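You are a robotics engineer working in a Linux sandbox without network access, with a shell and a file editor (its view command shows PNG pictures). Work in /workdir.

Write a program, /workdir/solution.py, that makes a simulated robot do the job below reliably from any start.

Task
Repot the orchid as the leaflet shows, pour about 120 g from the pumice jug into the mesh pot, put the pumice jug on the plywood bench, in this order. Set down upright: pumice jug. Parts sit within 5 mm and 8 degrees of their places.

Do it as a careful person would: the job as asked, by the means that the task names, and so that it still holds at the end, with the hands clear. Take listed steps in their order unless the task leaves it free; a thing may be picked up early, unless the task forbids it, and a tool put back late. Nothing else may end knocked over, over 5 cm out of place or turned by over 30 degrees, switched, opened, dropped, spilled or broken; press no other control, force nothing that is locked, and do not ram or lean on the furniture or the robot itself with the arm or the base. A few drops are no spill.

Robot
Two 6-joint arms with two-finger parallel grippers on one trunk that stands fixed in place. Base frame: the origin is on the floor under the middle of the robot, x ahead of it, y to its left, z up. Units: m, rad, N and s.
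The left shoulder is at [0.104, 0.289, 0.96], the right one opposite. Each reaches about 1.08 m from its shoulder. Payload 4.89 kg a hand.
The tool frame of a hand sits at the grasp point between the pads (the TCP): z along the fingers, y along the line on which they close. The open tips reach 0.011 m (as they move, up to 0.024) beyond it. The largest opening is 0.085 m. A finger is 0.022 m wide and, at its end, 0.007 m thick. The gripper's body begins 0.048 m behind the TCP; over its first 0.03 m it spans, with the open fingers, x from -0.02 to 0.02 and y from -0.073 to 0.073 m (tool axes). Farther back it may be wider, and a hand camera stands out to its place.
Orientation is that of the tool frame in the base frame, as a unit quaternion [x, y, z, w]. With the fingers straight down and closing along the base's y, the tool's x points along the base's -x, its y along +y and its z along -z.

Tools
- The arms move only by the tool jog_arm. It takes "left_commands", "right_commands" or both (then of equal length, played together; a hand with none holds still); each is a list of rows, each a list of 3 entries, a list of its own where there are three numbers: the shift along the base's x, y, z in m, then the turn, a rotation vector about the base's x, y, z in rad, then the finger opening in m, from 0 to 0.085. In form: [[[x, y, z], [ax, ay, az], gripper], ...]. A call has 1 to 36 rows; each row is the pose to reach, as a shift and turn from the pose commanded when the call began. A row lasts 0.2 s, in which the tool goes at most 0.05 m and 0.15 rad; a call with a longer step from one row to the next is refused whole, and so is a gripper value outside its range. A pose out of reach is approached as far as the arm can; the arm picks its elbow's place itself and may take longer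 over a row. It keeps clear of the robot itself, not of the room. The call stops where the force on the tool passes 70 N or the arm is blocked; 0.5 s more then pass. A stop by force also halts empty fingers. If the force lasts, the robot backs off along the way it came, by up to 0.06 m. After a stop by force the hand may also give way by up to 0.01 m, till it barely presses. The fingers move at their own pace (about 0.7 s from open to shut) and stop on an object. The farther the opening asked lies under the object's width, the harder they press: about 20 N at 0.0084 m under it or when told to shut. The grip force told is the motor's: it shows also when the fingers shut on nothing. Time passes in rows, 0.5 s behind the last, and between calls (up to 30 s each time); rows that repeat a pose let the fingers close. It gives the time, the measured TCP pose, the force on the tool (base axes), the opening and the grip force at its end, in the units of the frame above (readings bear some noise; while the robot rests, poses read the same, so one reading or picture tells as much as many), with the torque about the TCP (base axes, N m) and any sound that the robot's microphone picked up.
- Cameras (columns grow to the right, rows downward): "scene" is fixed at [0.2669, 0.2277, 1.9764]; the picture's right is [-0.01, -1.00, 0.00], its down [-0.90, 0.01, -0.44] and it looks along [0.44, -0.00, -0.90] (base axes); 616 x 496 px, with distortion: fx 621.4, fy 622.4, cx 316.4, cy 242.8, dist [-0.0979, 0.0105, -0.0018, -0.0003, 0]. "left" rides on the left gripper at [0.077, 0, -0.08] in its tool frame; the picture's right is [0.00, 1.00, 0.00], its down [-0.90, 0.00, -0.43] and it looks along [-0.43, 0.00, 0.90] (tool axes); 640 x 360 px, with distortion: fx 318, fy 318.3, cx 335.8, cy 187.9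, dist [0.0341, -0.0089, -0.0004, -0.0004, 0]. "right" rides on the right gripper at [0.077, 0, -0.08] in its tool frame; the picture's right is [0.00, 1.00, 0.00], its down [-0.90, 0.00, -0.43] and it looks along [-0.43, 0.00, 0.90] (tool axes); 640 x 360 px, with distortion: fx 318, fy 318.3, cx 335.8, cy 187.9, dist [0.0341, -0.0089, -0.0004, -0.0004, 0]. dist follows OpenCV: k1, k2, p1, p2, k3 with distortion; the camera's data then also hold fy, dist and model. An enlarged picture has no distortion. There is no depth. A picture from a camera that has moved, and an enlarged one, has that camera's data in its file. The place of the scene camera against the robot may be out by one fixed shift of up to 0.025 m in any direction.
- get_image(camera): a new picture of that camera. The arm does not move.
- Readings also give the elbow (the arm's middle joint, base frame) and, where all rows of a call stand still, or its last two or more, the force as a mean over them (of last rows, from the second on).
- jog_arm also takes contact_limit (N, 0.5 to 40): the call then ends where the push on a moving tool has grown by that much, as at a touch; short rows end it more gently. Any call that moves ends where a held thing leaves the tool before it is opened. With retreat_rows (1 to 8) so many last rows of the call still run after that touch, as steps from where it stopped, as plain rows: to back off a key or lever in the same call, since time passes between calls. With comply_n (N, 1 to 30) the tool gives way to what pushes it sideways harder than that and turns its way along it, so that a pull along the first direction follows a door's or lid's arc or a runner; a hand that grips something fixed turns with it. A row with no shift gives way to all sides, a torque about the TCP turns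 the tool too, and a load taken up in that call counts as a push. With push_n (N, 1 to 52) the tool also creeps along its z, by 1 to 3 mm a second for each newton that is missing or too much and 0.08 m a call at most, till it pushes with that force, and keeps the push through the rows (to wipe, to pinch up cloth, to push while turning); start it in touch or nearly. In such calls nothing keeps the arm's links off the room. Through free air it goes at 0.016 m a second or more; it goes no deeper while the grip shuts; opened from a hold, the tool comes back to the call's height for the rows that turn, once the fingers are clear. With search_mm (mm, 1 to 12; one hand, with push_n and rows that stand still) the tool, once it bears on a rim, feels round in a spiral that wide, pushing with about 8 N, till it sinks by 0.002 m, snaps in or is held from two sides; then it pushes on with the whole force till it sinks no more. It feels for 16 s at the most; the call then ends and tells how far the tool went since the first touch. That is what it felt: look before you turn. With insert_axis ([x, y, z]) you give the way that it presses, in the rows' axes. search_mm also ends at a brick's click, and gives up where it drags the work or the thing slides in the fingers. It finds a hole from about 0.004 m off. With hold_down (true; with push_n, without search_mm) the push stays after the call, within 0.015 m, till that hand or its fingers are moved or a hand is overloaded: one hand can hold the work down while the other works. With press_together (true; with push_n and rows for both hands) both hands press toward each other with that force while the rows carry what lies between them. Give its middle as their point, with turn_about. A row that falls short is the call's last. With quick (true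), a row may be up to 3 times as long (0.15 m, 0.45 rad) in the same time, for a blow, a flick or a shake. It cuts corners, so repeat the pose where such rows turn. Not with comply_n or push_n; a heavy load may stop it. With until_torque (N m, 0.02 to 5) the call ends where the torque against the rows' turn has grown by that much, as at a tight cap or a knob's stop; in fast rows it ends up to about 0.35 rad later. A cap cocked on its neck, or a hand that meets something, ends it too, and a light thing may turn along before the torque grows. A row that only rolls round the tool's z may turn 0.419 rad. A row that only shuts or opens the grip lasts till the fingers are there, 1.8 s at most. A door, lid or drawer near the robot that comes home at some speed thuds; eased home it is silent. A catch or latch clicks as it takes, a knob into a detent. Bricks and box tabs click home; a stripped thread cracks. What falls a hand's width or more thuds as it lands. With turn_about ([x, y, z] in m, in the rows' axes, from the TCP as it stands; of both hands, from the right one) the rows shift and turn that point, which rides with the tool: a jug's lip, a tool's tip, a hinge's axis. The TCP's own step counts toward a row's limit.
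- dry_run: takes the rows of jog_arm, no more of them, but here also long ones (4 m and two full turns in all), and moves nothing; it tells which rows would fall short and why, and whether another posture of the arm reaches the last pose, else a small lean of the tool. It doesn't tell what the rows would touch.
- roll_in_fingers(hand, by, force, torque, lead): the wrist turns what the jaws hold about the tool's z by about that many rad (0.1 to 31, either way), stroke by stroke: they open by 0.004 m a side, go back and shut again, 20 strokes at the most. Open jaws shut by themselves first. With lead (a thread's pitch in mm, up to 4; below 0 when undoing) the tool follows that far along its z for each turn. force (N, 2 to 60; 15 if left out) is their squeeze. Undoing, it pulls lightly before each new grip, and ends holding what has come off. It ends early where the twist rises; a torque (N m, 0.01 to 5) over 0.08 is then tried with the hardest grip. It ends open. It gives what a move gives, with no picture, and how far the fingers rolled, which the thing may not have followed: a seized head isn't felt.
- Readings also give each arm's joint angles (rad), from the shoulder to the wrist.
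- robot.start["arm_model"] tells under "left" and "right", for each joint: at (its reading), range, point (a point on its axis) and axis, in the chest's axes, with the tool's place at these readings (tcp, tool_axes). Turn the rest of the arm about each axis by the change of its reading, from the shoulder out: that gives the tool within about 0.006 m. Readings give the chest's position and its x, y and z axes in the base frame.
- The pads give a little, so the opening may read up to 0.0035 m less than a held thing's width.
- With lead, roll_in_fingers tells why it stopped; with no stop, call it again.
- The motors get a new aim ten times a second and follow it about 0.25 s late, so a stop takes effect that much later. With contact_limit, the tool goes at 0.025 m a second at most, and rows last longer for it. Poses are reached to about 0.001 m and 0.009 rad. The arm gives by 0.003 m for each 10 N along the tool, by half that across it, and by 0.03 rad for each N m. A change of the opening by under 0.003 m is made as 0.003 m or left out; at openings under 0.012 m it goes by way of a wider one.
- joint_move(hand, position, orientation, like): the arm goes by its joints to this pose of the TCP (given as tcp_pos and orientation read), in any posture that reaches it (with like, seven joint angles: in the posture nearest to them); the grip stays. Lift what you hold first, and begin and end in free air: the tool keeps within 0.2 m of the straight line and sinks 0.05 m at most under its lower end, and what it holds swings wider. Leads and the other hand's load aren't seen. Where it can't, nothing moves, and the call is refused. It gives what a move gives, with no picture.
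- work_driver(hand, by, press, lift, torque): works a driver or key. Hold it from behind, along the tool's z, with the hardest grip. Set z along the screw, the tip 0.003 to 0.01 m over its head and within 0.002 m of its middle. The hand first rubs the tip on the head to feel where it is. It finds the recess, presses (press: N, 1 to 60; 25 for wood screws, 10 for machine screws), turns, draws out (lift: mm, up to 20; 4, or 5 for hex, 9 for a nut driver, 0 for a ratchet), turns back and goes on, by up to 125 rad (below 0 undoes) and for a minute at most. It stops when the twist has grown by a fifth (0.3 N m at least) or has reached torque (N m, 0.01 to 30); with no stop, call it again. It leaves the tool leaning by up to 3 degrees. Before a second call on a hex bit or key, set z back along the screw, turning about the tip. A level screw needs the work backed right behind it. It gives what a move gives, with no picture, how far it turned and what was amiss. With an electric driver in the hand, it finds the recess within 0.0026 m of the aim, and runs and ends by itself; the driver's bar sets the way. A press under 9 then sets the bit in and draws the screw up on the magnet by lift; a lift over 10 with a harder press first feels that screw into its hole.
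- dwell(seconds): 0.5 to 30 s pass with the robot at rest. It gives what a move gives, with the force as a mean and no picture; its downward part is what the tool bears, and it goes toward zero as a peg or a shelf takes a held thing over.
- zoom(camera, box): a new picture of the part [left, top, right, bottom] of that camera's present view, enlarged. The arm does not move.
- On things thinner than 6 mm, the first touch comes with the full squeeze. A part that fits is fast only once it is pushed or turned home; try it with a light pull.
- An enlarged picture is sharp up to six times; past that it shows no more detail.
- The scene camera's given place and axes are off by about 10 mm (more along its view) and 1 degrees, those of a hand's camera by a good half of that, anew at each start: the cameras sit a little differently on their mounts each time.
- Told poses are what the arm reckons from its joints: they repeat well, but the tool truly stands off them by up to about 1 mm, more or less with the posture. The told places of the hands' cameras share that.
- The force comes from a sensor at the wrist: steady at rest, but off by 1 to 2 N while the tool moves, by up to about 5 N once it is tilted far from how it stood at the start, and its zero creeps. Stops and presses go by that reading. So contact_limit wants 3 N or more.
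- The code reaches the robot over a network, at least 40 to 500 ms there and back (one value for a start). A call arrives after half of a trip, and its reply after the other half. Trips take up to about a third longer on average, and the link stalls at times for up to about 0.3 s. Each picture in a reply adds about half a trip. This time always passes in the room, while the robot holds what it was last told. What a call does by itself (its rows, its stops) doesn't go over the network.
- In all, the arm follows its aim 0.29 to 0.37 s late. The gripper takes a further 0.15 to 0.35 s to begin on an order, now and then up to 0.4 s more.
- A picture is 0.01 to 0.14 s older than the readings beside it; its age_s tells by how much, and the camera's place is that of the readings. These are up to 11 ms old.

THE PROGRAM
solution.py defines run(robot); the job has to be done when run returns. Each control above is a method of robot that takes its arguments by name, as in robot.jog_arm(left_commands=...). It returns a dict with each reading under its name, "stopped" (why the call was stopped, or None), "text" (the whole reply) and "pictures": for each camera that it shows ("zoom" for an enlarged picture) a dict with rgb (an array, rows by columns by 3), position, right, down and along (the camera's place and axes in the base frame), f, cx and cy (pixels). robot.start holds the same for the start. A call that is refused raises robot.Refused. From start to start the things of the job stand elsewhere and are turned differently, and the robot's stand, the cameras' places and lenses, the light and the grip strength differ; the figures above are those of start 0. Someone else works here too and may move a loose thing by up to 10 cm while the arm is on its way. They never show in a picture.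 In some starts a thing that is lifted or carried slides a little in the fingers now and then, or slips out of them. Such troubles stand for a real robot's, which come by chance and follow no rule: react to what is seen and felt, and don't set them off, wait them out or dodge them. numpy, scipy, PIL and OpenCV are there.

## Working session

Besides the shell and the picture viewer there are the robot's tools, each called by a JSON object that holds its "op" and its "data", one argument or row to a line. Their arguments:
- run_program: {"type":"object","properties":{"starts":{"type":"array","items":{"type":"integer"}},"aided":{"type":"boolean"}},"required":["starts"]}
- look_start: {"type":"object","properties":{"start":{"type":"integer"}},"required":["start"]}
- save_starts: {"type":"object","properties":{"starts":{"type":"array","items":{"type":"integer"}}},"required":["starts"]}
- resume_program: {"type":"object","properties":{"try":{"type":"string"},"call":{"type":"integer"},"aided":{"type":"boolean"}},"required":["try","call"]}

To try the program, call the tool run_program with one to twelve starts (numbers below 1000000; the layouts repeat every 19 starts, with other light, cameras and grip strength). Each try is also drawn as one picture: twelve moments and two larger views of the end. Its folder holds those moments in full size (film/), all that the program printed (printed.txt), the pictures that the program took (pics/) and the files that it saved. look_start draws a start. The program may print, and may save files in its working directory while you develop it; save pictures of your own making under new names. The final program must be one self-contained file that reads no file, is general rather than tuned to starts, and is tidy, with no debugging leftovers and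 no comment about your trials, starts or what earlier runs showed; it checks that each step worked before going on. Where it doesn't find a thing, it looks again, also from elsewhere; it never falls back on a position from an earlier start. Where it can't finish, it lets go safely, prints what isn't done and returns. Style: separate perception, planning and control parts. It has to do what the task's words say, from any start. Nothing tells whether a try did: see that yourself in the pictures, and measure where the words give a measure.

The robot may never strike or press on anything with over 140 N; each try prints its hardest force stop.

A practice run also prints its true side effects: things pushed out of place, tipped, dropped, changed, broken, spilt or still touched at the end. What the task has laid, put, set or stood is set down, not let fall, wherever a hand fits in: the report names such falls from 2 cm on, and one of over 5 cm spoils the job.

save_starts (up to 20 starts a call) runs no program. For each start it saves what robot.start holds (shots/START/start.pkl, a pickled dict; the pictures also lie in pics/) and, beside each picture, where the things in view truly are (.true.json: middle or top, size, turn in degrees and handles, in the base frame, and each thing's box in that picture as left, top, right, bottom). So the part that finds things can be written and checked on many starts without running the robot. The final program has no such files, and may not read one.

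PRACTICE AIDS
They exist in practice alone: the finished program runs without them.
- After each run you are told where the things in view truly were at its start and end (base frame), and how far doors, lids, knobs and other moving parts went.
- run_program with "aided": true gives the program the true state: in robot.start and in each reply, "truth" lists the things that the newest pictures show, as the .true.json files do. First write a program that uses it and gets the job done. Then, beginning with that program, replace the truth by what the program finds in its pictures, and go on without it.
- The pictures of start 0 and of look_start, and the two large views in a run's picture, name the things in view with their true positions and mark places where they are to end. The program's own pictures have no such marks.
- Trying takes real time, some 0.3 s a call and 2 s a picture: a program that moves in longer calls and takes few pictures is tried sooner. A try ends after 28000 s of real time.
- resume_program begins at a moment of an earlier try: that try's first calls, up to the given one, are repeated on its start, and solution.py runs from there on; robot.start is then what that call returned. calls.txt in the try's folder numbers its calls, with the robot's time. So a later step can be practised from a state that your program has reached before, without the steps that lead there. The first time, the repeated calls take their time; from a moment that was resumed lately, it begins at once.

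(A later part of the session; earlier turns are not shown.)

```bash
cd /workdir && cat src/d_planning.py src/e_control.py
```

```text
# ======================================================================================
# Planning
# ======================================================================================

FAR = 0.03
TRUNK = 0.2
ARM_RADIUS = 0.044
OVERHANG = 0.06
STEEPEST, ROCK = 106, 25


@lru_cache(maxsize=None)
def hand_spheres(opening):
    """Rows of (x, y, z, radius) in the tool frame that cover the gripper and its camera."""
    half = opening / 2
    tip = finger_tip(opening)
    swing = 0.8 * (1 - opening / 0.085) - 0.12
    knuckle = (0.0306 + 0.0317 * np.cos(swing), -0.0835 + 0.0317 * np.sin(swing))
    joint = (half + 0.0255, tip - 0.051)
    bars = (((half + 0.0035, tip - 0.0035), (half + 0.0035, tip - 0.0035), 0.0075, 0.0035),
            ((half + 0.0035, tip - 0.0035), (half + 0.0035, tip - 0.0035), 0.0, 0.0035),
            ((half + 0.0055, tip - 0.012), (half + 0.0065, tip - 0.036), 0.005, 0.0055),
            ((half + 0.015, tip - 0.046), joint, 0.007, 0.007),
            (joint, knuckle, 0.007, 0.007),
            ((half + 0.0075, tip - 0.0445), (0.0132, -0.0775), 0.013, 0.0065))
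    rows = {(x, side * y, z, radius) for start, end, offset, radius in bars
            for y, z in line(start, end, 0.013) for x in (offset, -offset) for side in (1, -1)}
    body = [(0, y, -0.068, 0.02) for y in (-0.015, 0.015)]
    body += [(0, 0, -z, 0.041) for z in np.arange(0.1, 0.22, 0.025)]
    body += [(0.083, 0, -0.092, 0.021), (0.052, 0, -0.1, 0.016), (-0.044, 0, -0.095, 0.021)]
    return np.array(sorted(rows) + body)


class Kinematics:
    """Closed-form postures of one arm, elbow up; the right arm mirrors the left."""

    def __init__(self, start, side):
        model = start["arm_model"][side]
        point, axis = np.array(model["point"]), np.array(model["axis"])
        self.base = np.array(start["chest position"]) + point[0]
        self.mirror = np.array([1, 1 if side == "left" else -1, 1])
        self.limits = np.delete(np.array(model["range"]), 2, axis=0)
        across = axis[1]
        self.upper, self.lower = (norm(np.cross(point[b] - point[a], across))
                                  for a, b in ((1, 3), (3, 4)))
        self.offset = abs((point[5] - point[0]) @ across)
        self.wrist = abs((point[6] - point[4]) @ axis[5])
        self.hand = abs((np.array(model["tcp"]) - point[5]) @ axis[6])

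    def solve(self, poses):
        """Joint angles, spare reach (negative: none) and spheres on the arm, for each pose."""
        tool_x, tool_z = poses[..., :3, 0] * self.mirror, poses[..., :3, 2] * self.mirror
        centre = (spot(poses) - self.base) * self.mirror - self.hand * tool_z
        aside = np.clip(self.offset / norm(centre[..., :2], axis=-1), 0, 1)
        swing = np.arctan2(centre[..., 1], centre[..., 0]) + np.arcsin(aside)
        out = np.stack([np.cos(swing), np.sin(swing), 0 * swing], -1)
        across = np.cross(Z, out)
        dot = lambda a, b: np.sum(a * b, -1)
        pitch = np.arctan2(dot(tool_z, out), -tool_z[..., 2])
        link = out * np.cos(pitch)[..., None] + Z * np.sin(pitch)[..., None]
        wrist = centre - self.wrist * link + self.offset * across
        span = norm(wrist, axis=-1)
        bend = np.arccos(np.clip((span ** 2 - self.upper ** 2 - self.lower ** 2)
                                 / (2 * self.upper * self.lower), -1, 1))
        raised = np.arctan2(dot(wrist, out), wrist[..., 2]) - np.arctan2(
            self.lower * np.sin(bend), self.upper + self.lower * np.cos(bend))
        side = np.arcsin(np.clip(dot(tool_z, across), -1, 1))
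        roll = np.arctan2(dot(np.cross(link, tool_x), tool_z), -dot(link, tool_x))
        joints = np.stack([-swing, raised, bend, raised + bend + pitch, np.pi / 2 + side, roll], -1)
        slack = np.minimum(joints - self.limits[:, 0], self.limits[:, 1] - joints).min(-1)
        spare = np.min([self.upper + self.lower - 0.004 - span, (slack - 0.05) / 5,
                        (1.15 - abs(side)) / 5], axis=0)
        elbow = self.upper * (out * np.sin(raised)[..., None] + Z * np.cos(raised)[..., None])
        balls = [centre - 0.02 * tool_z] + [centre - way * link for way in (-0.012, 0.05, 0.112)]
        balls += [wrist + way * across for way in (-0.12, -0.075, -0.03, 0.02)]
        balls += [wrist + share * (elbow - wrist) for share in np.linspace(0.1, 1, 9)]
        return joints, spare, np.stack(balls, -2) * self.mirror + self.base


class Space:
    """What stands in the way: surface points, the bench top and the robot's own body."""

    def __init__(self, arm, bench, clouds):
        self.arm, self.bench = arm, bench
        self.tree = cKDTree(np.vstack(clouds))

    def gaps(self, points, radii, bench=True):
        gap = self.tree.query(points, distance_upper_bound=FAR + np.max(radii))[0] - radii
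        if bench:
            below = np.maximum(points[..., 2] - self.bench[2], 0)
            before = np.maximum(self.bench[0] - points[..., 0], 0)
            beside = self.bench[1] + OVERHANG - points[..., 1]
            gap = np.minimum(gap, np.minimum(np.hypot(below, before), beside) - radii)
        return np.minimum(gap.min(-1), FAR)

    def clearance(self, poses, opening, load=None):
        """Least distance of the hand, the arm and a load from everything else, for each pose."""
        hand = hand_spheres(opening)
        points, arm = apply(poses, hand[:, :3]), self.arm.solve(poses)[2]
        gap = np.minimum(self.gaps(points, hand[:, 3]), self.gaps(arm, ARM_RADIUS))
        bulk = points[..., -10:, None, :] - arm[..., None, 7:13, :]
        gap = np.minimum(gap, norm(bulk, axis=-1).min((-1, -2)) - 0.095)
        gap = np.minimum(gap, norm(arm[..., :8, :2], axis=-1).min(-1) - TRUNK - ARM_RADIUS)
        if load is not None:
            gap = np.minimum(gap, self.gaps(apply(poses, load), 0.004))
        return gap

    def strain(self, paths):
        """Cost of reaching along each path: infinite where the arm cannot follow it."""
        joints, spare, _ = self.arm.solve(paths)
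        jump = abs(np.diff(joints, axis=-2)).max((-1, -2), initial=0)
        least = spare.min(-1)
        return np.where((least < 0) | (jump > 1), np.inf, np.maximum(0, 1 - least / 0.03) ** 2)

    def price(self, paths, opening, least=0.001):
        """Cost of short ways close to things: their strain, and more the tighter they are."""
        cost = self.strain(paths)
        able = np.isfinite(cost)
        if able.any():
            gap = self.clearance(paths[able], opening).min(-1)
            cost[able] += np.where(gap < least, np.inf, 4 * np.maximum(0, 1 - gap / 0.015) ** 2)
        return cost

    def attitude(self, pose):
        """A tool orientation as its swing from straight down and its yaw, unwound as the wrist is."""
        axis = np.cross(-Z, pose[:3, 2])
        swing = axis / max(norm(axis), 1e-9) * np.arccos(np.clip(-pose[2, 2], -1, 1))
        facing = bearing(spot(pose) - self.arm.base)
        middle = facing + np.degrees(self.arm.solve(pose)[0][5]) * self.arm.mirror[1]
        return np.r_[swing, middle + wrap(yaw_of(rigid(rotvec=-swing) @ pose @ DOWN) - middle)]

    def path(self, stops, attitudes, pivot):
        """Poses that take the pivot, a point in the tool frame, straight from stop to stop."""
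        rows = np.c_[stops, attitudes]
        scale = np.array([0.015] * 3 + [0.08] * 3 + [4.5])
        rows = np.vstack([np.linspace(a, b, 1 + max(1, int(norm((b - a) / scale))), endpoint=False)
                          for a, b in zip(rows, rows[1:])] + [rows[-1]])
        poses = np.tile(np.eye(4), (len(rows), 1, 1))
        poses[:, :3, :3] = (Rotation.from_rotvec(rows[:, 3:6]) * Rotation.from_rotvec(
            np.radians(rows[:, 6:]) * Z)).as_matrix() @ DOWN[:3, :3]
        poses[:, :3, 3] = rows[:, :3] - poses[:, :3, :3] @ pivot
        return poses

    def route(self, start, end, opening, load=None, pivot=np.zeros(3)):
        """The cheapest of a family of paths that go up, across and down; None if all are blocked."""
        a, b = apply(start, pivot), apply(end, pivot)
        first, last = self.attitude(start), self.attitude(end)
        ends = self.clearance(np.array([start, end]), opening, load)
        aside = toward(bearing(b - a) + 90)
        options = [(norm(b - a), 0, np.array([a, a, (a + b) / 2, b, b]))]
        for rise, pull, bow, share in product((0, 0.03, 0.06, 0.1, 0.15, 0.2, 0.27), (0, 0.05, 0.12, 0.22),
                                              (0, 0.06, -0.06, 0.13, -0.13), (0, 0.4)):
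            top = max(a[2], b[2]) + rise
            up, over = [np.r_[p[:2], top] - pull * toward(bearing(p - self.arm.base)) for p in (a, b)]
            stops = np.array([a, up, (up + over) / 2 + bow * aside, over, b])
            length = norm(np.diff(stops, axis=0), axis=1).sum()
            options.append((length + 0.1 * share + abs(bow), share, stops))
        best, cheapest = None, np.inf
        for length, share, stops in sorted(options, key=lambda option: option[0]):
            if length >= cheapest:
                break
            poses = self.path(stops, [first + (last - first) * part
                                      for part in (0, share, 0.5, 1 - share, 1)], pivot)
            if not np.isfinite(self.strain(poses[3:])):
                continue
            away = [norm(spot(poses) + poses[:, :3, :3] @ pivot - stop, axis=1) for stop in (a, b)]
            wish = np.min([np.full(len(poses), FAR)] + [gap + way / 2 for gap, way in zip(ends, away)], 0)
            gap = self.clearance(poses, opening, load)
            cost = length + 40 * np.maximum(0, wish - gap).max()
            if (gap > np.minimum(wish - 0.002, 0.008)).all() and cost < cheapest:
                best, cheapest = poses, cost
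        return best


def viewpoints(space, blockers, camera, target, distance, heading, slant, spin=0):
    """Tool poses that aim the hand's camera at target, the nearest to the wish first.

    The camera looks toward heading, slant away from straight down, and is rolled by spin."""
    overhead = turn(Z, -90) @ DOWN
    changes = np.array(list(product((0, 20, -20, 45, -45, 80, -80), (0, 10, -10, 20, 30),
                                    (0, 40, -40, 90, -90), (0, 0.05))))
    eyes = np.array([at(target, heading + swing) @ turn(Y, -slant - tip)
                     @ at((distance + back) * Z, spin + roll) @ overhead
                     for swing, tip, roll, back in changes])
    tools = eyes @ inv(camera)
    sight = target + (spot(eyes) - target)[:, None] * np.linspace(0.1, 1, 19)[:, None]
    cost = (abs(changes) @ [1 / 40, 1 / 15, 1 / 90, 8] + space.price(tools[:, None], 0.085, 0.02)
            + 6 * (1 - blockers.gaps(sight, 0.0, bench=False) / FAR))
    return [tools[k] for k in np.argsort(cost)[:8] if np.isfinite(cost[k])]


@dataclass
class Transfer:
    """Tool poses for moving a thing: in to the grip, up, down into its place, and away."""
    part: Part
    held: np.ndarray      # the thing in the tool frame
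    goal: np.ndarray
    approach: np.ndarray
    lift: np.ndarray
    entry: np.ndarray
    retreat: np.ndarray

    def undone(self):
        """The transfer that takes the thing back to where it stood."""
        return replace(self, goal=self.lift[0] @ self.held, entry=self.lift[::-1], retreat=self.approach[::-1])

    def regripped(self, held):
        """The transfer for a thing that sits in the hand otherwise than planned."""
        change = self.held @ inv(held)
        return Transfer(self.part, held, self.goal, *(
            path @ change for path in (self.approach, self.lift, self.entry, self.retreat)))


def leaning(poses, moves, axis, angles):
    """Paths on which poses move straight by a vector, while they lean about their own origin."""
    shares = np.linspace(0, 1, 7)
    paths = np.array([turn(axis, angle) for angle in np.interp(shares, (0, 1), angles)])
    paths = paths @ poses[..., None, :, :]
    paths[..., :3, 3] = spot(poses)[..., None, :] + moves[..., None, :] * shares[:, None]
    return paths


def plan_end(space, part, pose, height, opening):
    """For each turn and grasp of a thing at pose: the cost, the hand's way out, and its way up."""
    turns = np.array([turn(Z, angle) for angle in range(0, 360, part.period)])
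    tools = turns[:, None] @ np.array([grasp.tool for grasp in part.grasps])
    backs = np.array([grasp.back for grasp in part.grasps]) @ (pose @ turns)[:, :3, :3].transpose(0, 2, 1)
    axis = toward(bearing(space.arm.base - spot(pose)) + 90)
    itself = Space(space.arm, space.bench, [apply(pose, part.surface)])
    best = np.full(tools.shape[:2], np.inf)
    outs, ups = np.zeros((2, *best.shape, 7, 4, 4))
    for lean in part.leans:
        up = leaning(pose, height * Z, axis, lean) @ tools[:, :, None]
        out = leaning(up[:, :, 0], backs, axis, (0, lean[1] - lean[0]))
        cost = space.price(out, opening) + space.price(up, part.held[1]) + sum(lean) / 8
        able = np.isfinite(cost)
        if able.any():
            cost[able] += np.where(itself.clearance(out[able], opening).min(-1) < -0.004, np.inf, 0)
        better = cost < best
        best[better], outs[better], ups[better] = cost[better], out[better], up[better]
    return best, outs, ups


def plan_transfers(space, part, pose, goals):
    """Yields ways to move a thing to one of the (pose, cost) goals, the cheapest first."""
    taking, approaches, lifts = plan_end(space, part, pose, part.lift, part.opening)
    taking += [grasp.cost for grasp in part.grasps]
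    able = np.flatnonzero(np.isfinite(taking).any(0))
    taken, found = replace(part, grasps=[part.grasps[k] for k in able]), []
    for goal, extra in goals if len(able) else ():
        placing, retreats, entries = plan_end(space, taken, goal, part.entry, part.release)
        for first, (last, column) in product(range(len(taking)), np.argwhere(np.isfinite(placing))):
            k, spin = able[column], (last - first) * part.period
            swing = abs(wrap(yaw_of(goal) + spin - yaw_of(pose)))
            found.append((taking[first, k] + placing[last, column] + extra + swing / 300, first, k,
                          goal @ turn(Z, spin), entries[last, column], retreats[last, column]))
    offered = Counter()
    for cost, first, k, goal, up, out in sorted(found, key=lambda row: row[0]):
        offered[k] += 1
        if np.isfinite(cost) and offered[k] <= 3:
            yield Transfer(part, inv(turn(Z, first * part.period) @ part.grasps[k].tool), goal,
                           approaches[first, k][::-1], lifts[first, k], up[::-1], out)


def load_points(part, held):
    """A sparse cover of a held thing, in the tool frame."""
    _, first = np.unique(np.round(part.surface / 0.012), axis=0, return_index=True)
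    return apply(held, part.surface[first])


def free_places(space, part, near):
    """Places on the front of the bench with room all round, each with a cost for the way there."""
    places = np.array([[space.bench[0] + x, near[1] + y, space.bench[2]]
                       for x in (0.09, 0.115, 0.14, 0.18, 0.22) for y in np.arange(-0.12, 0.31, 0.03)])
    room = space.tree.query(places + 0.02 * Z)[0] - np.percentile(norm(part.surface[:, :2], axis=1), 75)
    return sorted(((place, 3 * norm(place - near) + 40 * max(0, 0.05 - gap))
                   for place, gap in zip(places, room) if gap > 0.03 and place[1] < space.bench[1] - 0.1),
                  key=lambda pair: pair[1])


def detours(space, part, pose, seat):
    """Goals on the way for a thing that cannot be taken to its seat in one go."""
    if part == MESH:
        yield [(seat @ turn(Z, angle), abs(angle) / 100) for angle in (30, -30, 60, -60, 100, -100)]
    if not part.foot:
        near = np.array([space.bench[0] + 0.15, seat[1, 3] - 0.1, space.bench[2]])
        yield [(at(place, yaw_of(pose) + angle), cost) for place, cost in free_places(space, part, near)[:3]
               for angle in ((0, 50, -50) if part.period == 360 else (0,))]


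def tipped(pot, tilt, roll):
    """The jug tipped over the gap in front of the orchid, and rolled about its own axis."""
    lip = spot(pot) + [-0.046, -0.004, MESH_HEIGHT + np.interp(tilt, (45, 60, 80), (0.032, 0.02, 0.01))]
    return at(lip) @ turn(Y, tilt) @ at([-JUG_RIM, 0, -JUG_HEIGHT]) @ turn(Z, roll)


def pouring_roll(space, pot, tool):
    """The cost of a whole pour with the tool at that place on the jug, and the best mean roll for it."""
    rolls = range(150, 211, 15)
    jugs = np.array([[tipped(pot, tilt, roll + rock) for tilt, rock in (
        (45, 0), (60, 0), (80, 0), (80, ROCK), (80, -ROCK), (STEEPEST, -ROCK), (STEEPEST, ROCK))] for roll in rolls])
    return min(zip(space.price(jugs @ tool, 0.012), rolls))


def pouring_jug(space, pot):
    """The jug with those grasps of its handle with which the arm can go through a pour."""
    grasps = [replace(grasp, cost=pouring_roll(space, pot, grasp.tool)[0]) for grasp in JUG_BY_HANDLE.grasps]
    if all(np.isinf(grasp.cost) for grasp in grasps):
        raise Failed("there is no room to pour")
    return replace(JUG_BY_HANDLE, grasps=[grasp for grasp in grasps if np.isfinite(grasp.cost)])


def taking_cost(space, part, pose):
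    return np.min(plan_end(space, part, pose, part.lift, part.opening)[0] + [grasp.cost for grasp in part.grasps])


def jug_stations(space, jug, pose):
    """Poses of the jug in which its handle can be taken for pouring, the best first."""
    stations = []
    for (place, cost), aside in product(free_places(space, jug, spot(pose)), (-40, -20, 0, 20, 40)):
        station = at(place, bearing(space.arm.base - place) + aside)
        stations.append((station, cost + abs(aside) / 80 + taking_cost(space, jug, station)))
    return sorted((station for station in stations if np.isfinite(station[1])), key=lambda pair: pair[1])[:8]


def swayed(jug, angle):
    """The jug leant to one side, about the grip on its handle."""
    return jug @ at(0.072 * Z) @ turn(X, angle) @ at(-0.072 * Z)


def showing_pose(space, held, eye, near):
    """A pose of the held jug, with room to sway, in which a camera at the eye sees down into it."""
    options = []
    for x, y, z, aside in product((-0.22, -0.16, -0.1), (-0.2, -0.13, -0.06, 0), (0.12, 0.18, 0.24), (-20, 0, 20)):
        place = near + (x, y, z)
        axis = np.cross(Z, (eye - place) / norm(eye - place))
        jug = rigid(place, axis) @ turn(Z, bearing(space.arm.base - place) + aside)
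        tools = np.array([swayed(jug, angle) for angle in range(-40, 61, 20)]) @ inv(held)
        sight = cKDTree(line(place + 0.15 * Z, eye, 0.02)).query(space.arm.solve(tools[2])[2])[0].min()
        room = min(space.clearance(tools, 0.012, load_points(JUG, held)).min(), sight - 0.1)
        options.append((space.strain(tools) + 200 * (FAR - room) + norm((x, y, z)) + abs(aside) / 100, jug))
    cost, jug = min(options, key=lambda option: option[0])
    if cost > 5:
        raise Failed("there is no room to look into the jug")
    return jug


# ======================================================================================
# Control
# ======================================================================================

class Arm:
    """One arm with its gripper and camera. Rows count from the pose last commanded, so that is kept."""

    def __init__(self, robot, side):
        self.robot, self.side, self.reading = robot, side, robot.start
        self.aim, self.opening = self.pose(), 0.085
        self.kinematics, self.camera = Kinematics(robot.start, side), Camera()
        self.finder = View(robot.start["pictures"][side], self.camera)
        self.lens = inv(self.pose()) @ self.finder.told

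    def pose(self):
        swing = Rotation.from_quat(self.reading[f"{self.side}_orientation"]).as_rotvec()
        return rigid(self.reading[f"{self.side}_tcp_pos"], swing)

    def width(self):
        return self.reading[f"{self.side}_grip_width"]

    def holds(self, part):
        return self.opening == part.squeeze and part.held[0] <= self.width() <= part.held[1]

    def play(self, poses, **options):
        """One row for each pose; False if the arm was stopped or fell short."""
        for first in range(0, len(poses), 36):
            batch = poses[first:first + 36]
            rows = [[(spot(pose) - spot(self.aim)).tolist(), rotvec(self.aim, pose).tolist(),
                     self.opening] for pose in batch]
            try:
                self.reading = self.robot.jog_arm(**{f"{self.side}_commands": rows}, **options)
            except self.robot.Refused as refusal:
                raise Failed(f"a move was refused: {refusal}") from refusal
            self.aim = batch[-1]
            if self.reading["stopped"] or norm(spot(self.pose()) - spot(self.aim)) > 0.006:
                self.aim = self.pose()
                return False
        return True

    def follow(self, poses, step=0.04, **options):
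        return self.play(resample([self.aim, *poses], step, 4.8) + [poses[-1]], **options)

    def travel(self, poses, step=0.04):
        """Follows poses through free air."""
        if not self.follow(poses, step):
            raise Failed(f"the arm did not get through ({self.reading['stopped'] or 'it fell short'})")

    def feel(self, poses, step=0.005):
        """Follows poses slowly; False if it touched something on the way."""
        return self.follow(poses, step, contact_limit=4)

    def grip(self, opening):
        self.opening = opening
        self.play([self.aim] * 3)

    def picture(self, points=None):
        """A picture from the hand's camera, enlarged to the points if there are any."""
        if points is None:
            picture = self.robot.get_image(camera=self.side)["pictures"][self.side]
        else:
            self.finder.told = self.pose() @ self.lens
            picture = enlarged(self.robot, self.side, self.finder, points)
        return View(picture, self.camera, finger_corners(self.pose(), self.width()))


def enlarged(robot, camera, finder, points):
    """The part of a camera's view that takes in the points."""
    pixels = finder.project(points)
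    half = finder.size * np.clip(((np.ptp(pixels, axis=0) + 36) / finder.size).max(), 1 / 5, 1) / 2
    middle = np.clip((pixels.min(0) + pixels.max(0)) / 2, half, finder.size - half)
    box = np.r_[middle - half, middle + half].astype(int).tolist()
    return robot.zoom(camera=camera, box=box)["pictures"]["zoom"]
```

```bash
cd /workdir && cat src/f_job.py dev/trace.py
```

```text
# ======================================================================================
# The job
# ======================================================================================

PARKED = at([0.45, -0.45, 1.2]) @ DOWN
# Until the bench has been seen, everything under this level and beyond this side counts as solid.
UNSEEN = np.array([0.3, 0.53, 1.02])
# The middle of the space in front of the arm that is searched, at the usual height of a bench.
SEARCHED = np.array([0.75, 0.2, 0.74])
OVERVIEW = [at((x, y, z), yaw) @ turn(Y, pitch) @ DOWN for x, y, z, yaw, pitch in (
    (0.75, 0.35, 1.2, -60, 0), (0.8, 0.45, 1.2, -90, 20), (0.8, 0.15, 1.15, -90, -20),
    (0.5, 0.2, 1.2, 0, 0), (0.7, 0.2, 1.15, 60, -20), (0.7, -0.05, 1.2, 90, 20))]
# Views for measuring the camera's mount: what to look at, heading, slant and spin.
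CALIBRATION = ((RISER, 70, 35, 0), (RISER, 0, 10, 0), (RISER, -70, 35, 0), (RISER, -20, 30, -110),
               (COVER, 0, 45, 0), (COVER, 0, 20, 70))
# Views for measuring a thing: distance, and the heading and slant of each.
SIDES = {COVER: (0.28, (0, 20)), RISER: (0.26, (0, 12)), MESH: (0.24, (0, 20)), CONE: (0.24, (0, 15)),
         ORCHID: (0.34, (45, 35), (-30, 35)), CANE: (0.28, (45, 40), (-30, 40)),
         GAUGE: (0.2, (30, 40), (-35, 40)), TAG: (0.2, (30, 40), (-35, 40)), JUG: (0.28, (0, 20))}
# Places tried in turn where a thing does not go in, along and across the camera's view.
NUDGES = 0.0018 * np.array([(0, 0), (1, 0), (-1, 0), (0, 1), (0, -1), (2, 0), (-2, 0),
                            (1, 1), (1, -1), (-1, -1), (-1, 1), (3, 0), (-3, 0)])
GRAMS_A_METRE, EMPTY_LEVEL = 3100, 0.021
GRAMS_A_DEGREE, EMPTY_TILT = 4.7, 112


class Bench:
    """Keeps track of where things are, and takes the hand's camera round to find out."""

    def __init__(self, arm):
        self.arm, self.places = arm, {}
        self.edges, self.clutter = UNSEEN, np.zeros((1, 3))

    def space(self, *without):
        clouds = [apply(pose, part.surface) for part, pose in self.places.items() if part not in without]
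        return Space(self.arm.kinematics, self.edges, clouds + [self.clutter])

    def seat(self, part):
        host, place = SEATS[part]
        return self.places[host] @ place

    def in_pot(self, part):
        return part != COVER and norm((spot(self.places[part]) - spot(self.places[COVER]))[:2]) < COVER_RIM

    def seated(self, part):
        error = inv(self.seat(part)) @ self.places[part]
        turned_right = part.period <= 15 or abs(wrap(yaw_of(error), part.period)) < 6
        return turned_right and norm(spot(error)) < 0.0045 and tilt_of(error) < 6

    def reach(self, poses):
        """Takes the empty hand to the first of the poses to which there is a way, and opens it."""
        space = self.space()
        for pose in poses:
            way = space.route(self.arm.aim, pose, max(self.arm.opening, 0.01))
            if way is not None:
                self.arm.travel([*way[::2], pose])
                if self.arm.opening < 0.085:
                    self.arm.grip(0.085)
                return
        raise Failed("the hand has no way to go")

    def overview(self):
        views = []
        for pose in OVERVIEW:
            self.reach([pose])
            views.append(self.arm.picture())
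        return views

    def view(self, part, distance, heading, slant, spin=0):
        points = apply(self.places[part], part.surface)
        blockers = self.space(part, COVER, MESH, HOLDER, OLD_POT, RISER, CONE)
        self.reach(viewpoints(self.space(), blockers, self.arm.lens, (points.min(0) + points.max(0)) / 2,
                              distance, heading, slant, spin))
        return self.arm.picture(points)

    def note(self, part, pose):
        """Keeps a measured pose. The tag's faces look alike, so it goes on facing the same way."""
        facing = self.places[part][:3, 0] if part in self.places else -X
        self.places[part] = pose @ turn(Z, 180) if part == TAG and pose[:3, 0] @ facing < 0 else pose
        if part == ORCHID and not self.in_pot(part):
            self.places[OLD_POT] = at([*spot(pose)[:2], self.level()])

    def level(self):
        return self.places[COVER][2, 3] if COVER in self.places else SEARCHED[2]

    def search(self, part, views, ruled_out=()):
        """Notes the likeliest place of a thing on the bench that no other thing takes up."""
        middle, radius = (spot(self.places[CANE]), 0.13) if part == TAG and not self.in_pot(CANE) else (SEARCHED, 0.45)
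        places = around(np.r_[middle[:2], self.level() + part.foot], radius)
        others = [spot(pose) for other, pose in self.places.items() if other not in (part, HOLDER, OLD_POT)]
        for other in [*others, *ruled_out]:
            places = places[norm((places - other)[:, :2], axis=1) > 0.035]
        self.note(part, find(LOOKS[part], part.period, views, places)[0])

    def survey(self):
        """Finds the bench and everything on it, and measures how the camera sits on the hand."""
        camera, views = self.arm.camera, self.overview()
        camera.wood = wood_colour(views)
        for view in views:
            view.maps.clear()
        for parts in ((COVER,), (RISER, MESH)):
            for part in parts:
                self.search(part, views)
            self.places = calibrate(camera, list(product(self.places, views)), self.places)
        for part in (ORCHID, JUG, CONE, CANE, TAG):
            self.search(part, views)
        cane, tag = spot(self.places[CANE]), spot(self.places[TAG])
        self.places[GAUGE] = at((cane + tag) / 2)
        self.places[HOLDER] = at((cane + tag) / 2 - GAUGE.foot * Z, bearing(cane - tag) + 90)
        self.edges, self.clutter = survey_bench(views, self.level(), self.places)
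        sightings = [(part, self.view(part, 0.26, *side)) for part, *side in CALIBRATION]
        cover = calibrate(camera, sightings + list(product((COVER, RISER), views)), self.places)[COVER]
        shift = at(spot(cover) - spot(self.places[COVER]))
        self.places = {part: shift @ pose for part, pose in self.places.items()}
        self.edges, self.clutter = survey_bench(views, self.level(), self.places)

    def measure(self, part, aside=0):
        """Measures a thing from close by; False if it is not about where it was thought to be."""
        distance, *sides = SIDES[part]
        views = [self.view(part, distance, heading + aside, slant) for heading, slant in sides]
        guess = self.places[part]
        looks, radius = (bare(part), 0.012) if self.in_pot(part) else (LOOKS[part], 0.024)
        pose, support = find(looks, part.period, views, around(spot(guess), radius))
        if support < looks.enough + 0.1:
            pose, support = max([(pose, support)] + [fit(bare(part), views, start, plays(0.005, 0.008, 5, 5))
                                                     for start in (pose, guess)], key=lambda pair: pair[1])
        if support < looks.enough:
            return False
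        self.note(part, pose)
        if self.in_pot(part) and part not in (RISER, MESH):
            pose, support = fit(bare(MESH), views, self.places[MESH], plays(0.002, 0.001, yaw=2))
            if support > 0.5:
                self.note(MESH, pose)
        return True

    def look(self, part):
        """Measures a thing, from elsewhere if need be, and searches the bench if it is gone."""
        if self.measure(part) or self.measure(part, aside=-40):
            return
        belief, ruled_out = self.places[part], []
        for _ in range(2):
            self.search(part, self.overview(), ruled_out)
            if self.measure(part):
                return
            ruled_out.append(spot(self.places[part]))
        self.places[part] = belief
        raise Failed(f"the {part.name} is not to be found")

    def still_there(self, part):
        guess = self.places[part]
        pose, support = fit(bare(part), [self.arm.picture(apply(guess, part.surface))], guess,
                            plays(0.0015, 0.0005, yaw=1.5))
        return support > 0.45 and norm(spot(pose) - spot(guess)) < 0.004


class Job:
    def __init__(self, robot):
        self.robot, self.arm = robot, Arm(robot, "left")
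        self.bench = Bench(self.arm)
        self.plan = None            # the transfer under way while the hand holds a thing
        self.full_level, self.poured, self.tilt = None, 0.0, None

    def choose(self, part, goals):
        """The cheapest transfer that the hand can get to and carry out, with the way to it."""
        space, whole = self.bench.space(part), self.bench.space()
        for plan in islice(plan_transfers(space, part, self.bench.places[part], goals), 20):
            if space.route(plan.lift[-1], plan.entry[0], part.held[1], load_points(part, plan.held),
                           spot(plan.held)) is not None:
                way = whole.route(self.arm.aim, plan.approach[0], part.opening)
                if way is not None:
                    return plan, way
        return None

    def get_ready(self, part, offers):
        """Takes the open hand up to a thing, for the first set of goals on offer that it can go to."""
        unmoved = False
        for _ in range(3):
            choice = next(filter(None, (self.choose(part, goals) for goals in offers())), None)
            if choice is None:
                raise Failed(f"there is no way to move the {part.name}")
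            plan, way = choice
            self.arm.opening = part.opening
            self.arm.travel([*way[::2], way[-1]])
            if unmoved or self.bench.still_there(part):
                return plan
            before = spot(self.bench.places[part])
            self.bench.look(part)
            unmoved = norm(spot(self.bench.places[part]) - before) < 0.004
        raise Failed(f"the {part.name} does not stay where it is")

    def take(self, part, offers):
        plan = self.get_ready(part, offers)
        if not self.arm.feel(plan.approach):
            self.arm.follow(plan.approach[:1], 0.01)
            raise Failed(f"the fingers met something on their way to the {part.name}")
        self.plan = plan
        self.arm.grip(part.squeeze)
        if not (self.arm.holds(part) and self.arm.follow(plan.lift, 0.01) and self.arm.holds(part)):
            raise Failed(f"the {part.name} is not in the hand")

    def carry(self, pose):
        """Takes the held thing to a pose."""
        arm, part, held = self.arm, self.plan.part, self.plan.held
        way = self.bench.space(part).route(arm.aim, pose @ inv(held), arm.width() + 0.002,
                                           load_points(part, held), spot(held))
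        if way is None:
            raise Failed(f"there is no way to carry the {part.name}")
        arm.travel([*way[::2], way[-1]])
        if not arm.holds(part):
            raise Failed(f"the {part.name} is no longer in the hand")

    def check_grip(self):
        """Looks at the held thing, and allows for it if it has slid."""
        arm, part, held = self.arm, self.plan.part, self.plan.held
        if np.isfinite(part.slack):
            seen, support = held_pose(part, arm.picture(apply(arm.pose() @ held, part.surface)), arm.pose(), held)
            if support > 0.5 and norm(spot(seen) - spot(held)) > part.slack:
                self.plan = self.plan.regripped(seen)

    def lower(self):
        """Lowers the held thing until it rests in its place, feeling for the opening if it is blocked."""
        arm, entry = self.arm, self.plan.entry
        seat, path = entry[-1], entry[:-1]
        across = toward(bearing(seat[:3, 1]))
        for nudge in NUDGES * (2 if np.isfinite(self.plan.part.slack) else 1):
            shift = at(nudge @ [np.cross(across, Z), across])
            free = arm.feel(shift @ [*path, at(0.005 * Z) @ seat]) and arm.feel([shift @ at(-0.008 * Z) @ seat], 0.001)
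            height = arm.pose()[2, 3] - seat[2, 3]
            log("  lower", self.plan.part.name, nudge, "free", free, "h", round(height * 1000, 1), (spot(arm.pose()) - spot(shift @ seat)) * 1000)
            if not arm.holds(self.plan.part):
                break
            if not free and height < 0.018:
                return
            clear = entry[0] if free else at(0.006 * Z) @ inv(shift) @ arm.pose()
            arm.follow([shift @ clear], 0.01)
            path = [clear, *(pose for pose in entry[:-1] if pose[2, 3] < clear[2, 3] - 0.003)]
        arm.follow(entry[:1], 0.01)
        raise Failed(f"the {self.plan.part.name} does not go into its place")

    def put(self):
        self.carry(self.plan.entry[0] @ self.plan.held)
        self.check_grip()
        self.lower()
        plan, self.plan = self.plan, None
        shift = at(spot(self.arm.pose()) - spot(plan.entry[-1]))
        self.bench.places[plan.part] = plan.goal
        self.arm.grip(plan.part.release)
        self.arm.follow(shift @ plan.retreat, 0.01)

    def free_hand(self):
        """After a mishap: puts back what is still held, or sets it down on the spot, and lets go."""
        if self.plan is None:
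            return
        arm, plan = self.arm, self.plan
        if arm.holds(plan.part):
            try:
                self.plan = plan.undone()
                return self.put()
            except Failed:
                arm.feel([at(-0.3 * Z) @ arm.aim])
        self.plan = None
        arm.grip(plan.part.opening)
        arm.feel([at(spot(plan.approach[0]) - spot(plan.approach[-1])) @ arm.aim])

    def install(self, part):
        """Moves a part until it is seen to sit in its place."""
        bench = self.bench
        for _ in range(4):
            bench.look(part)
            if bench.seated(part):
                return
            near = norm(spot(bench.seat(part)) - spot(bench.places[part])) < 0.012
            handled = replace(part, lift=0.004, entry=0.004) if near else (
                replace(part, lift=part.entry) if bench.in_pot(part) else part)

            def offers():
                yield [(bench.seat(part), 0)]
                yield from detours(bench.space(part), part, bench.places[part], bench.seat(part))

            self.take(handled, offers)
            self.put()
        raise Failed(f"the {part.name} does not sit in its place")

    def take_jug(self):
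        """Takes the jug by its handle; if that is out of reach, the jug is first moved by its rim."""
        bench = self.bench
        bench.look(JUG)
        jug = pouring_jug(bench.space(JUG), bench.places[MESH])
        if taking_cost(bench.space(JUG), jug, bench.places[JUG]) > min(grasp.cost for grasp in jug.grasps) + 1:
            self.take(JUG, lambda: [jug_stations(bench.space(JUG), jug, bench.places[JUG])])
            self.put()
            bench.look(JUG)
        self.take(jug, lambda: [[(bench.places[JUG], 0)]])

    def read_level(self, shake):
        """Shows the jug's inside to the scene camera, after shaking the pumice level if asked."""
        arm, finder = self.arm, View(self.robot.start["pictures"]["scene"], Camera())
        jug = showing_pose(self.bench.space(JUG), self.plan.held, spot(finder.told), spot(self.bench.places[COVER]))
        self.carry(jug)
        self.check_grip()
        held, views, jugs = self.plan.held, [], []
        if shake:
            arm.travel([swayed(jug, angle) @ inv(held) for angle in (30, 60, 60, 30, 0, -33)])
        for angle in (-8, 0, 8):
            arm.travel([swayed(jug, angle) @ inv(held)])
            jugs.append(arm.pose() @ held)
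            frame = apply(jug, circle(0.085, JUG_HEIGHT, 12))
            views.append(View(enlarged(self.robot, "scene", finder, frame), finder.camera))
        return pumice_level(views, jugs)

    def tip(self, tilt):
        """Tips the jug over the pot in steps, rocking it so that the grains trickle rather than gush."""
        pot, held = self.bench.places[MESH], self.plan.held
        roll = pouring_roll(self.bench.space(JUG), pot, inv(held))[1]
        self.carry(tipped(pot, 45, roll))
        steps = [*np.arange(tilt, 78, -3)[::-1], tilt]
        poses = [tipped(pot, angle, roll) for angle in (52, 60, 70)]
        poses += [tipped(pot, angle, roll + rock) for angle in steps for rock in ROCK * np.array([0.5, 1, 0.5, 0, -0.5, -1, -0.5, 0])]
        poses += [tipped(pot, angle, roll) for angle in (80, 70, 60, 52, 45)]
        self.arm.travel(np.array(poses) @ inv(held))

    def pour(self):
        """Pours in rounds, each a little steeper, and reads in between how far the level has sunk."""
        self.take_jug()
        if self.full_level is None:
            self.full_level = self.read_level(shake=False)
            left = GRAMS_A_METRE * (self.full_level - EMPTY_LEVEL) - GRAMS_TO_POUR
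            self.tilt = EMPTY_TILT - (left + 15) / GRAMS_A_DEGREE
        else:
            self.poured = GRAMS_A_METRE * (self.full_level - self.read_level(shake=True))
        for _ in range(8):
            if self.poured > GRAMS_TO_POUR - 6:
                return
            self.tip(min(self.tilt, STEEPEST))
            self.poured = GRAMS_A_METRE * (self.full_level - self.read_level(shake=True))
            log("POURED", round(self.poured, 1), "tilt", round(self.tilt, 1), "full", self.full_level)
            self.tilt += np.clip((GRAMS_TO_POUR - 3 - self.poured) / GRAMS_A_DEGREE, 0.5, 5)
        raise Failed(f"only about {self.poured:.0f} g came out of the jug")

    def put_jug_down(self):
        if self.plan is not None:
            self.put()
        self.bench.look(JUG)

    def run(self):
        """Does the steps in order, each again after a mishap, and gives those that are not done."""
        steps = [("finding the things", self.bench.survey)]
        steps += [(f"placing the {part.name}", partial(self.install, part)) for part in SEATS]
        steps += [("pouring the pumice", self.pour), ("setting the jug down", self.put_jug_down)]
        Arm(self.robot, "right").follow([PARKED])
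        mishaps = 0
        while steps and mishaps < 4:
            name, step = steps[0]
            try:
                step()
                steps, mishaps = steps[1:], 0
            except Failed as failure:
                print(f"While {name}: {failure}.")
                mishaps += 1
                self.free_hand()
        with suppress(Failed):
            self.bench.reach(OVERVIEW[3:])
        return [name for name, _ in steps]


def run(robot):
    job = Job(robot)
    undone = job.run()
    print("Not done: " + ", ".join(undone) if undone else f"Done; about {job.poured:.0f} g were poured.")

import pickle as _pk, time as _tm, traceback as _tb
np.set_printoptions(precision=1,suppress=True,linewidth=200)
_S={'n':0,'job':None}
def log(*a):
    j=_S['job']
    with open('log.txt','a') as f: print(f"{j.arm.reading['time']:5.0f}" if j else '',*a,file=f)
def _pack(views):
    return [dict(png=cv2.imencode('.png',np.uint8(np.round(np.exp(v.light)-8)))[1],told=v.told,focal=v.focal,centre=v.centre,lens=v.lens,fingers=v.fingers) for v in views]
def _save(kind,name,views,**more):
    _S['n']+=1; j=_S['job']
    _pk.dump(dict(kind=kind,name=name,views=_pack(views),places={p.name:P for p,P in j.bench.places.items()},tool=j.arm.pose(),width=j.arm.width(),mount=j.arm.camera.mount,wood=j.arm.camera.wood,edges=j.bench.edges,**more),open(f"d{_S['n']:03d}_{kind}_{name.replace(' ','')}.pkl",'wb'))
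def _fmt(P): return f"[{P[0,3]*1000:.1f} {P[1,3]*1000:.1f} {P[2,3]*1000:.1f}] yaw {yaw_of(P):.1f} tilt {tilt_of(P):.1f}"
def _hook(owner,name,after):
    old=owner[name] if isinstance(owner,dict) else getattr(owner,name)
    def new(*a,**k):
        r=old(*a,**k); after(r,*a,**k); return r
    owner.__setitem__(name,new) if isinstance(owner,dict) else setattr(owner,name,new)
_G=globals(); _V=[]; _F=[]
_hook(Job,'__init__',lambda r,j,rb:_S.update(job=j))
_hook(Arm,'picture',lambda r,*a:_V.append(r))
_hook(_G,'fit',lambda r,*a:_F.append(r))
_hook(_G,'find',lambda r,*a:(_F.clear(),_F.append(r)))
def _flush(kind,name,**m): _save(kind,name,_V,**m); _V.clear()
_hook(Bench,'overview',lambda r,b:_flush('survey','all'))
_hook(Bench,'search',lambda r,b,p,*a:log('search',p.name,_fmt(b.places[p]),f'su {_F[0][1]:.2f}'))
def _sv(r,b):
    _flush('calib','all',clutter=b.clutter); m=b.arm.camera.mount; log('mount',spot(m)*1000,np.degrees(rotvec(np.eye(4),m))*10,'edges',b.edges*1000,'cover',_fmt(b.places[COVER]))
_hook(Bench,'survey',_sv)
def _ms(r,b,p,**k):
    e=inv(b.seat(p))@b.places[p] if p in SEATS and b.in_pot(p) else None
    log('look' if r else 'MISSED',p.name,_fmt(b.places[p]),'su',*[f'{s:.2f}' for _,s in _F[:4]],*(('SEAT',spot(e)*1000,round(wrap(yaw_of(e),p.period),1),b.seated(p)) if e is not None else ())); _flush('look',p.name)
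_hook(Bench,'measure',_ms)
def _st(r,b,p):
    if not r or _F[-1][1]<0.55: log('near' if r else 'NOT THERE',p.name,_fmt(_F[-1][0]),f'{_F[-1][1]:.2f}')
    _flush('near',p.name)
_hook(Bench,'still_there',_st)
def _hp(r,p,v,tool,held):
    log('  held',p.name,tool[:3,:3]@(spot(r[0])-spot(held))*1000,f'ang {np.degrees(norm(rotvec(r[0],held))):.1f} su {r[1]:.2f}'); _flush('carried',p.name,held=held)
_hook(_G,'held_pose',_hp)
_hook(Job,'carry',lambda r,j,pose:log('  carried',j.plan.part.name,'w',j.arm.width(),'servo',(spot(j.arm.pose()@j.plan.held)-spot(pose))*1000))
_pl=pumice_level
def pumice_level(views,jugs):
    _save('level','jug',views,jugs=jugs); r=_pl(views,jugs); log('level',round(r*1000,1)); return r
_fh=Job.free_hand
def _free(j):
    import sys; log('MISHAP',sys.exc_info()[1],'| w',j.arm.width(),_fmt(j.arm.pose()),j.arm.reading['stopped']); _fh(j)
Job.free_hand=_free
```

{"op": "run_program", "data": {
  "starts": [103]
}}

```text
start 103: the program ran to its end; ended at 638 s after 161 calls; force stops 0; side effects: none; picture: runs/033_start103/film.png
truly, at the start (base frame, m): pot riser middle [0.501, 0.01, 0.75], turned -35.0 degrees; mesh pot middle [0.708, -0.065, 0.793], turned 175.0 degrees; air cone middle [0.483, 0.226, 0.764], turned -15.0 degrees; potbound orchid middle [0.763, 0.454, 0.869], turned -80.0 degrees; green cane middle [0.538, 0.399, 0.846], turned -90.0 degrees; water level gauge middle [0.535, 0.351, 0.791], turned -90.0 degrees; yellow name tag middle [0.536, 0.301, 0.791], turned -90.0 degrees; pumice jug middle [0.694, 0.069, 0.803], turned -1.0 degrees; plywood bench top [0.76, -0.129, 0.74], turned -90.0 degrees
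truly, at the end (base frame, m): pot riser middle [0.681, 0.211, 0.758], turned -15.0 degrees; mesh pot middle [0.683, 0.213, 0.821], turned -13.0 degrees; air cone middle [0.683, 0.215, 0.796], turned -6.0 degrees; potbound orchid middle [0.681, 0.217, 0.902], turned -16.0 degrees; green cane middle [0.694, 0.256, 0.932], turned -86.0 degrees; water level gauge middle [0.718, 0.185, 0.877], turned 0.0 degrees; yellow name tag middle [0.536, 0.301, 0.791], turned -90.0 degrees; pumice jug middle [0.694, 0.069, 0.803], turned -1.0 degrees; plywood bench top [0.76, -0.129, 0.74], turned -90.0 degrees; yellow riser middle [0.55, -0.36, 0.792], turned -90.0 degrees; pressure gauge middle [0.55, -0.412, 0.771], turned -90.0 degrees; blue riser middle [0.55, -0.308, 0.799], turned -90.0 degrees; green riser middle [0.55, -0.256, 0.807], turned -90.0 degrees; glazed cover pot middle [0.68, 0.211, 0.798], turned -90.0 degrees; nozzle strainer middle [0.55, -0.489, 0.759], turned -90.0 degrees
While placing the name tag: there is no way to move the name tag.
While placing the name tag: there is no way to move the name tag.
While placing the name tag: there is no way to move the name tag.
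While placing the name tag: there is no way to move the name tag.
Not done: placing the name tag, pouring the pumice, setting the jug down
```

```bash
cd /workdir/runs/033_start103 && ls . | head -80; cat log.txt
```

```text
calls.txt
d001_survey_all.pkl
d002_calib_all.pkl
d003_look_riser.pkl
d004_near_riser.pkl
d005_carried_riser.pkl
d006_look_riser.pkl
d007_look_meshpot.pkl
d008_near_meshpot.pkl
d009_carried_meshpot.pkl
d010_look_meshpot.pkl
d011_look_aircone.pkl
d012_near_aircone.pkl
d013_carried_aircone.pkl
d014_look_aircone.pkl
d015_look_orchid.pkl
d016_near_orchid.pkl
d017_carried_orchid.pkl
d018_look_orchid.pkl
d019_look_cane.pkl
d020_near_cane.pkl
d021_look_cane.pkl
d022_look_gauge.pkl
d023_near_gauge.pkl
d024_look_gauge.pkl
d025_look_gauge.pkl
d026_look_nametag.pkl
d027_look_nametag.pkl
d028_look_nametag.pkl
d029_look_nametag.pkl
film
film.png
log.txt
pics
printed.txt
solution.py
   37 search cover pot [681.4 211.1 738.6] yaw 76.3 tilt 0.0 su 0.57
   37 search riser [499.4 10.7 727.5] yaw 24.7 tilt 0.0 su 0.43
   37 search mesh pot [708.5 -67.6 728.4] yaw -94.0 tilt 0.0 su 0.53
   37 search orchid [762.3 453.8 736.8] yaw -79.5 tilt 0.8 su 0.55
   37 search pumice jug [676.6 69.2 734.1] yaw -0.4 tilt 0.0 su 0.47
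   37 search air cone [482.8 228.3 733.1] yaw 0.0 tilt 0.0 su 0.64
   37 search cane [534.9 403.9 740.7] yaw 14.0 tilt 2.0 su 0.67
   37 search name tag [535.7 304.3 739.6] yaw -178.3 tilt 0.8 su 0.92
  102 mount [ 3.6 -0.5 -6.7] [ 0.1 -2.1  0.3] edges [420.  590.8 740.1] cover [680.5 212.9 740.1] yaw 76.3 tilt 0.0
  114 look riser [502.0 12.1 738.1] yaw 24.8 tilt 0.0 su 0.85
  133   carried riser w 0.0029 servo [-0.4 -0.3 -0. ]
  133   held riser [-1.2  0.8  1.7] ang 1.0 su 0.90
  143   lower riser [0. 0.] free False h -0.2 [-0.1 -0.1 -0.2]
  154 look riser [682.0 212.7 747.6] yaw 45.3 tilt 0.0 su 0.84 SEAT [-1.5 -0.1 -0.5] -1.0 True
  159 look mesh pot [708.8 -63.8 739.1] yaw -94.7 tilt 0.0 su 0.82
  188   carried mesh pot w 0.0045 servo [0.2 0.2 0.3]
  188   held mesh pot [-2.8  2.6  0.7] ang 1.7 su 0.89
  197   lower mesh pot [0. 0.] free False h -1.4 [ 0.3 -0.3 -1.4]
  213 look mesh pot [682.3 213.6 767.5] yaw 76.8 tilt 0.0 su 0.85 SEAT [ 1.1 -1.6 -0.6] 0.5 True
  217 look air cone [484.0 227.8 739.9] yaw 8.3 tilt 0.0 su 0.98
  236   carried air cone w 0.0227 servo [-0.1  0.7  0.5]
  236   held air cone [ 0.9  1.8 -2.2] ang 0.3 su 0.78
  245   lower air cone [0. 0.] free False h -1.7 [-0.2  0.5 -1.7]
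  256 look air cone [681.0 213.6 771.9] yaw 2.0 tilt 0.0 su 0.95 0.90 SEAT [-1.5  0.4  0.7] 3.0 True
  270 look orchid [763.9 450.8 741.3] yaw -79.9 tilt 0.1 su 0.69
  293   carried orchid w 0.0269 servo [ 0.  -1.4  0.2]
  293   held orchid [-1.6  1.  -2.8] ang 0.8 su 0.60
  301   lower orchid [0. 0.] free False h 3.7 [ 0.4 -0.1  3.7]
  320 look orchid [686.2 216.9 773.2] yaw -16.9 tilt 0.3 su 0.64 0.69 0.66 0.66 SEAT [1.9 3.  1.2] -3.5 True
  335 look cane [535.8 402.8 745.9] yaw 14.0 tilt 1.9 su 0.95
  358   carried cane w 0.0067 servo [-0.8 -0.3 -0.3]
  365   lower cane [0. 0.] free False h -0.6 [-0.7 -0.6 -0.6]
  382 look cane [692.4 261.8 831.5] yaw 14.0 tilt 2.7 su 0.93 0.73 SEAT [1.8 2.9 0.4] -2.8 True
  395 look gauge [535.4 353.0 746.5] yaw -0.0 tilt 0.1 su 0.89
  422 NOT THERE gauge [536.7 355.1 746.6] yaw -0.0 tilt 0.1 0.20
  440 look gauge [536.6 352.5 746.3] yaw 0.0 tilt 0.8 su 0.90
  492   carried gauge w 0.0122 servo [-0.   0.3 -0.6]
  499   lower gauge [0. 0.] free False h 3.5 [-0.3 -0.   3.5]
  521 look gauge [717.5 185.4 832.3] yaw 2.0 tilt 0.5 su 0.85 0.71 SEAT [-0.2 -0.1  0.8] -0.1 True
  532 look name tag [535.6 302.9 745.1] yaw 178.6 tilt 1.0 su 0.99
  532 MISHAP there is no way to move the name tag | w 0.0851 [509.0 322.3 885.6] yaw 145.0 tilt 165.5 None
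  561 look name tag [535.5 302.9 745.1] yaw 178.7 tilt 1.0 su 0.99
  561 MISHAP there is no way to move the name tag | w 0.0851 [508.4 322.6 885.2] yaw 145.2 tilt 165.4 None
  590 look name tag [535.5 303.0 745.1] yaw 178.7 tilt 1.0 su 0.99
  590 MISHAP there is no way to move the name tag | w 0.0851 [508.6 322.6 885.0] yaw 144.9 tilt 165.5 None
  618 look name tag [535.6 302.9 745.0] yaw 178.6 tilt 1.0 su 0.97
  618 MISHAP there is no way to move the name tag | w 0.0851 [508.6 322.9 885.1] yaw 144.8 tilt 165.4 None
```

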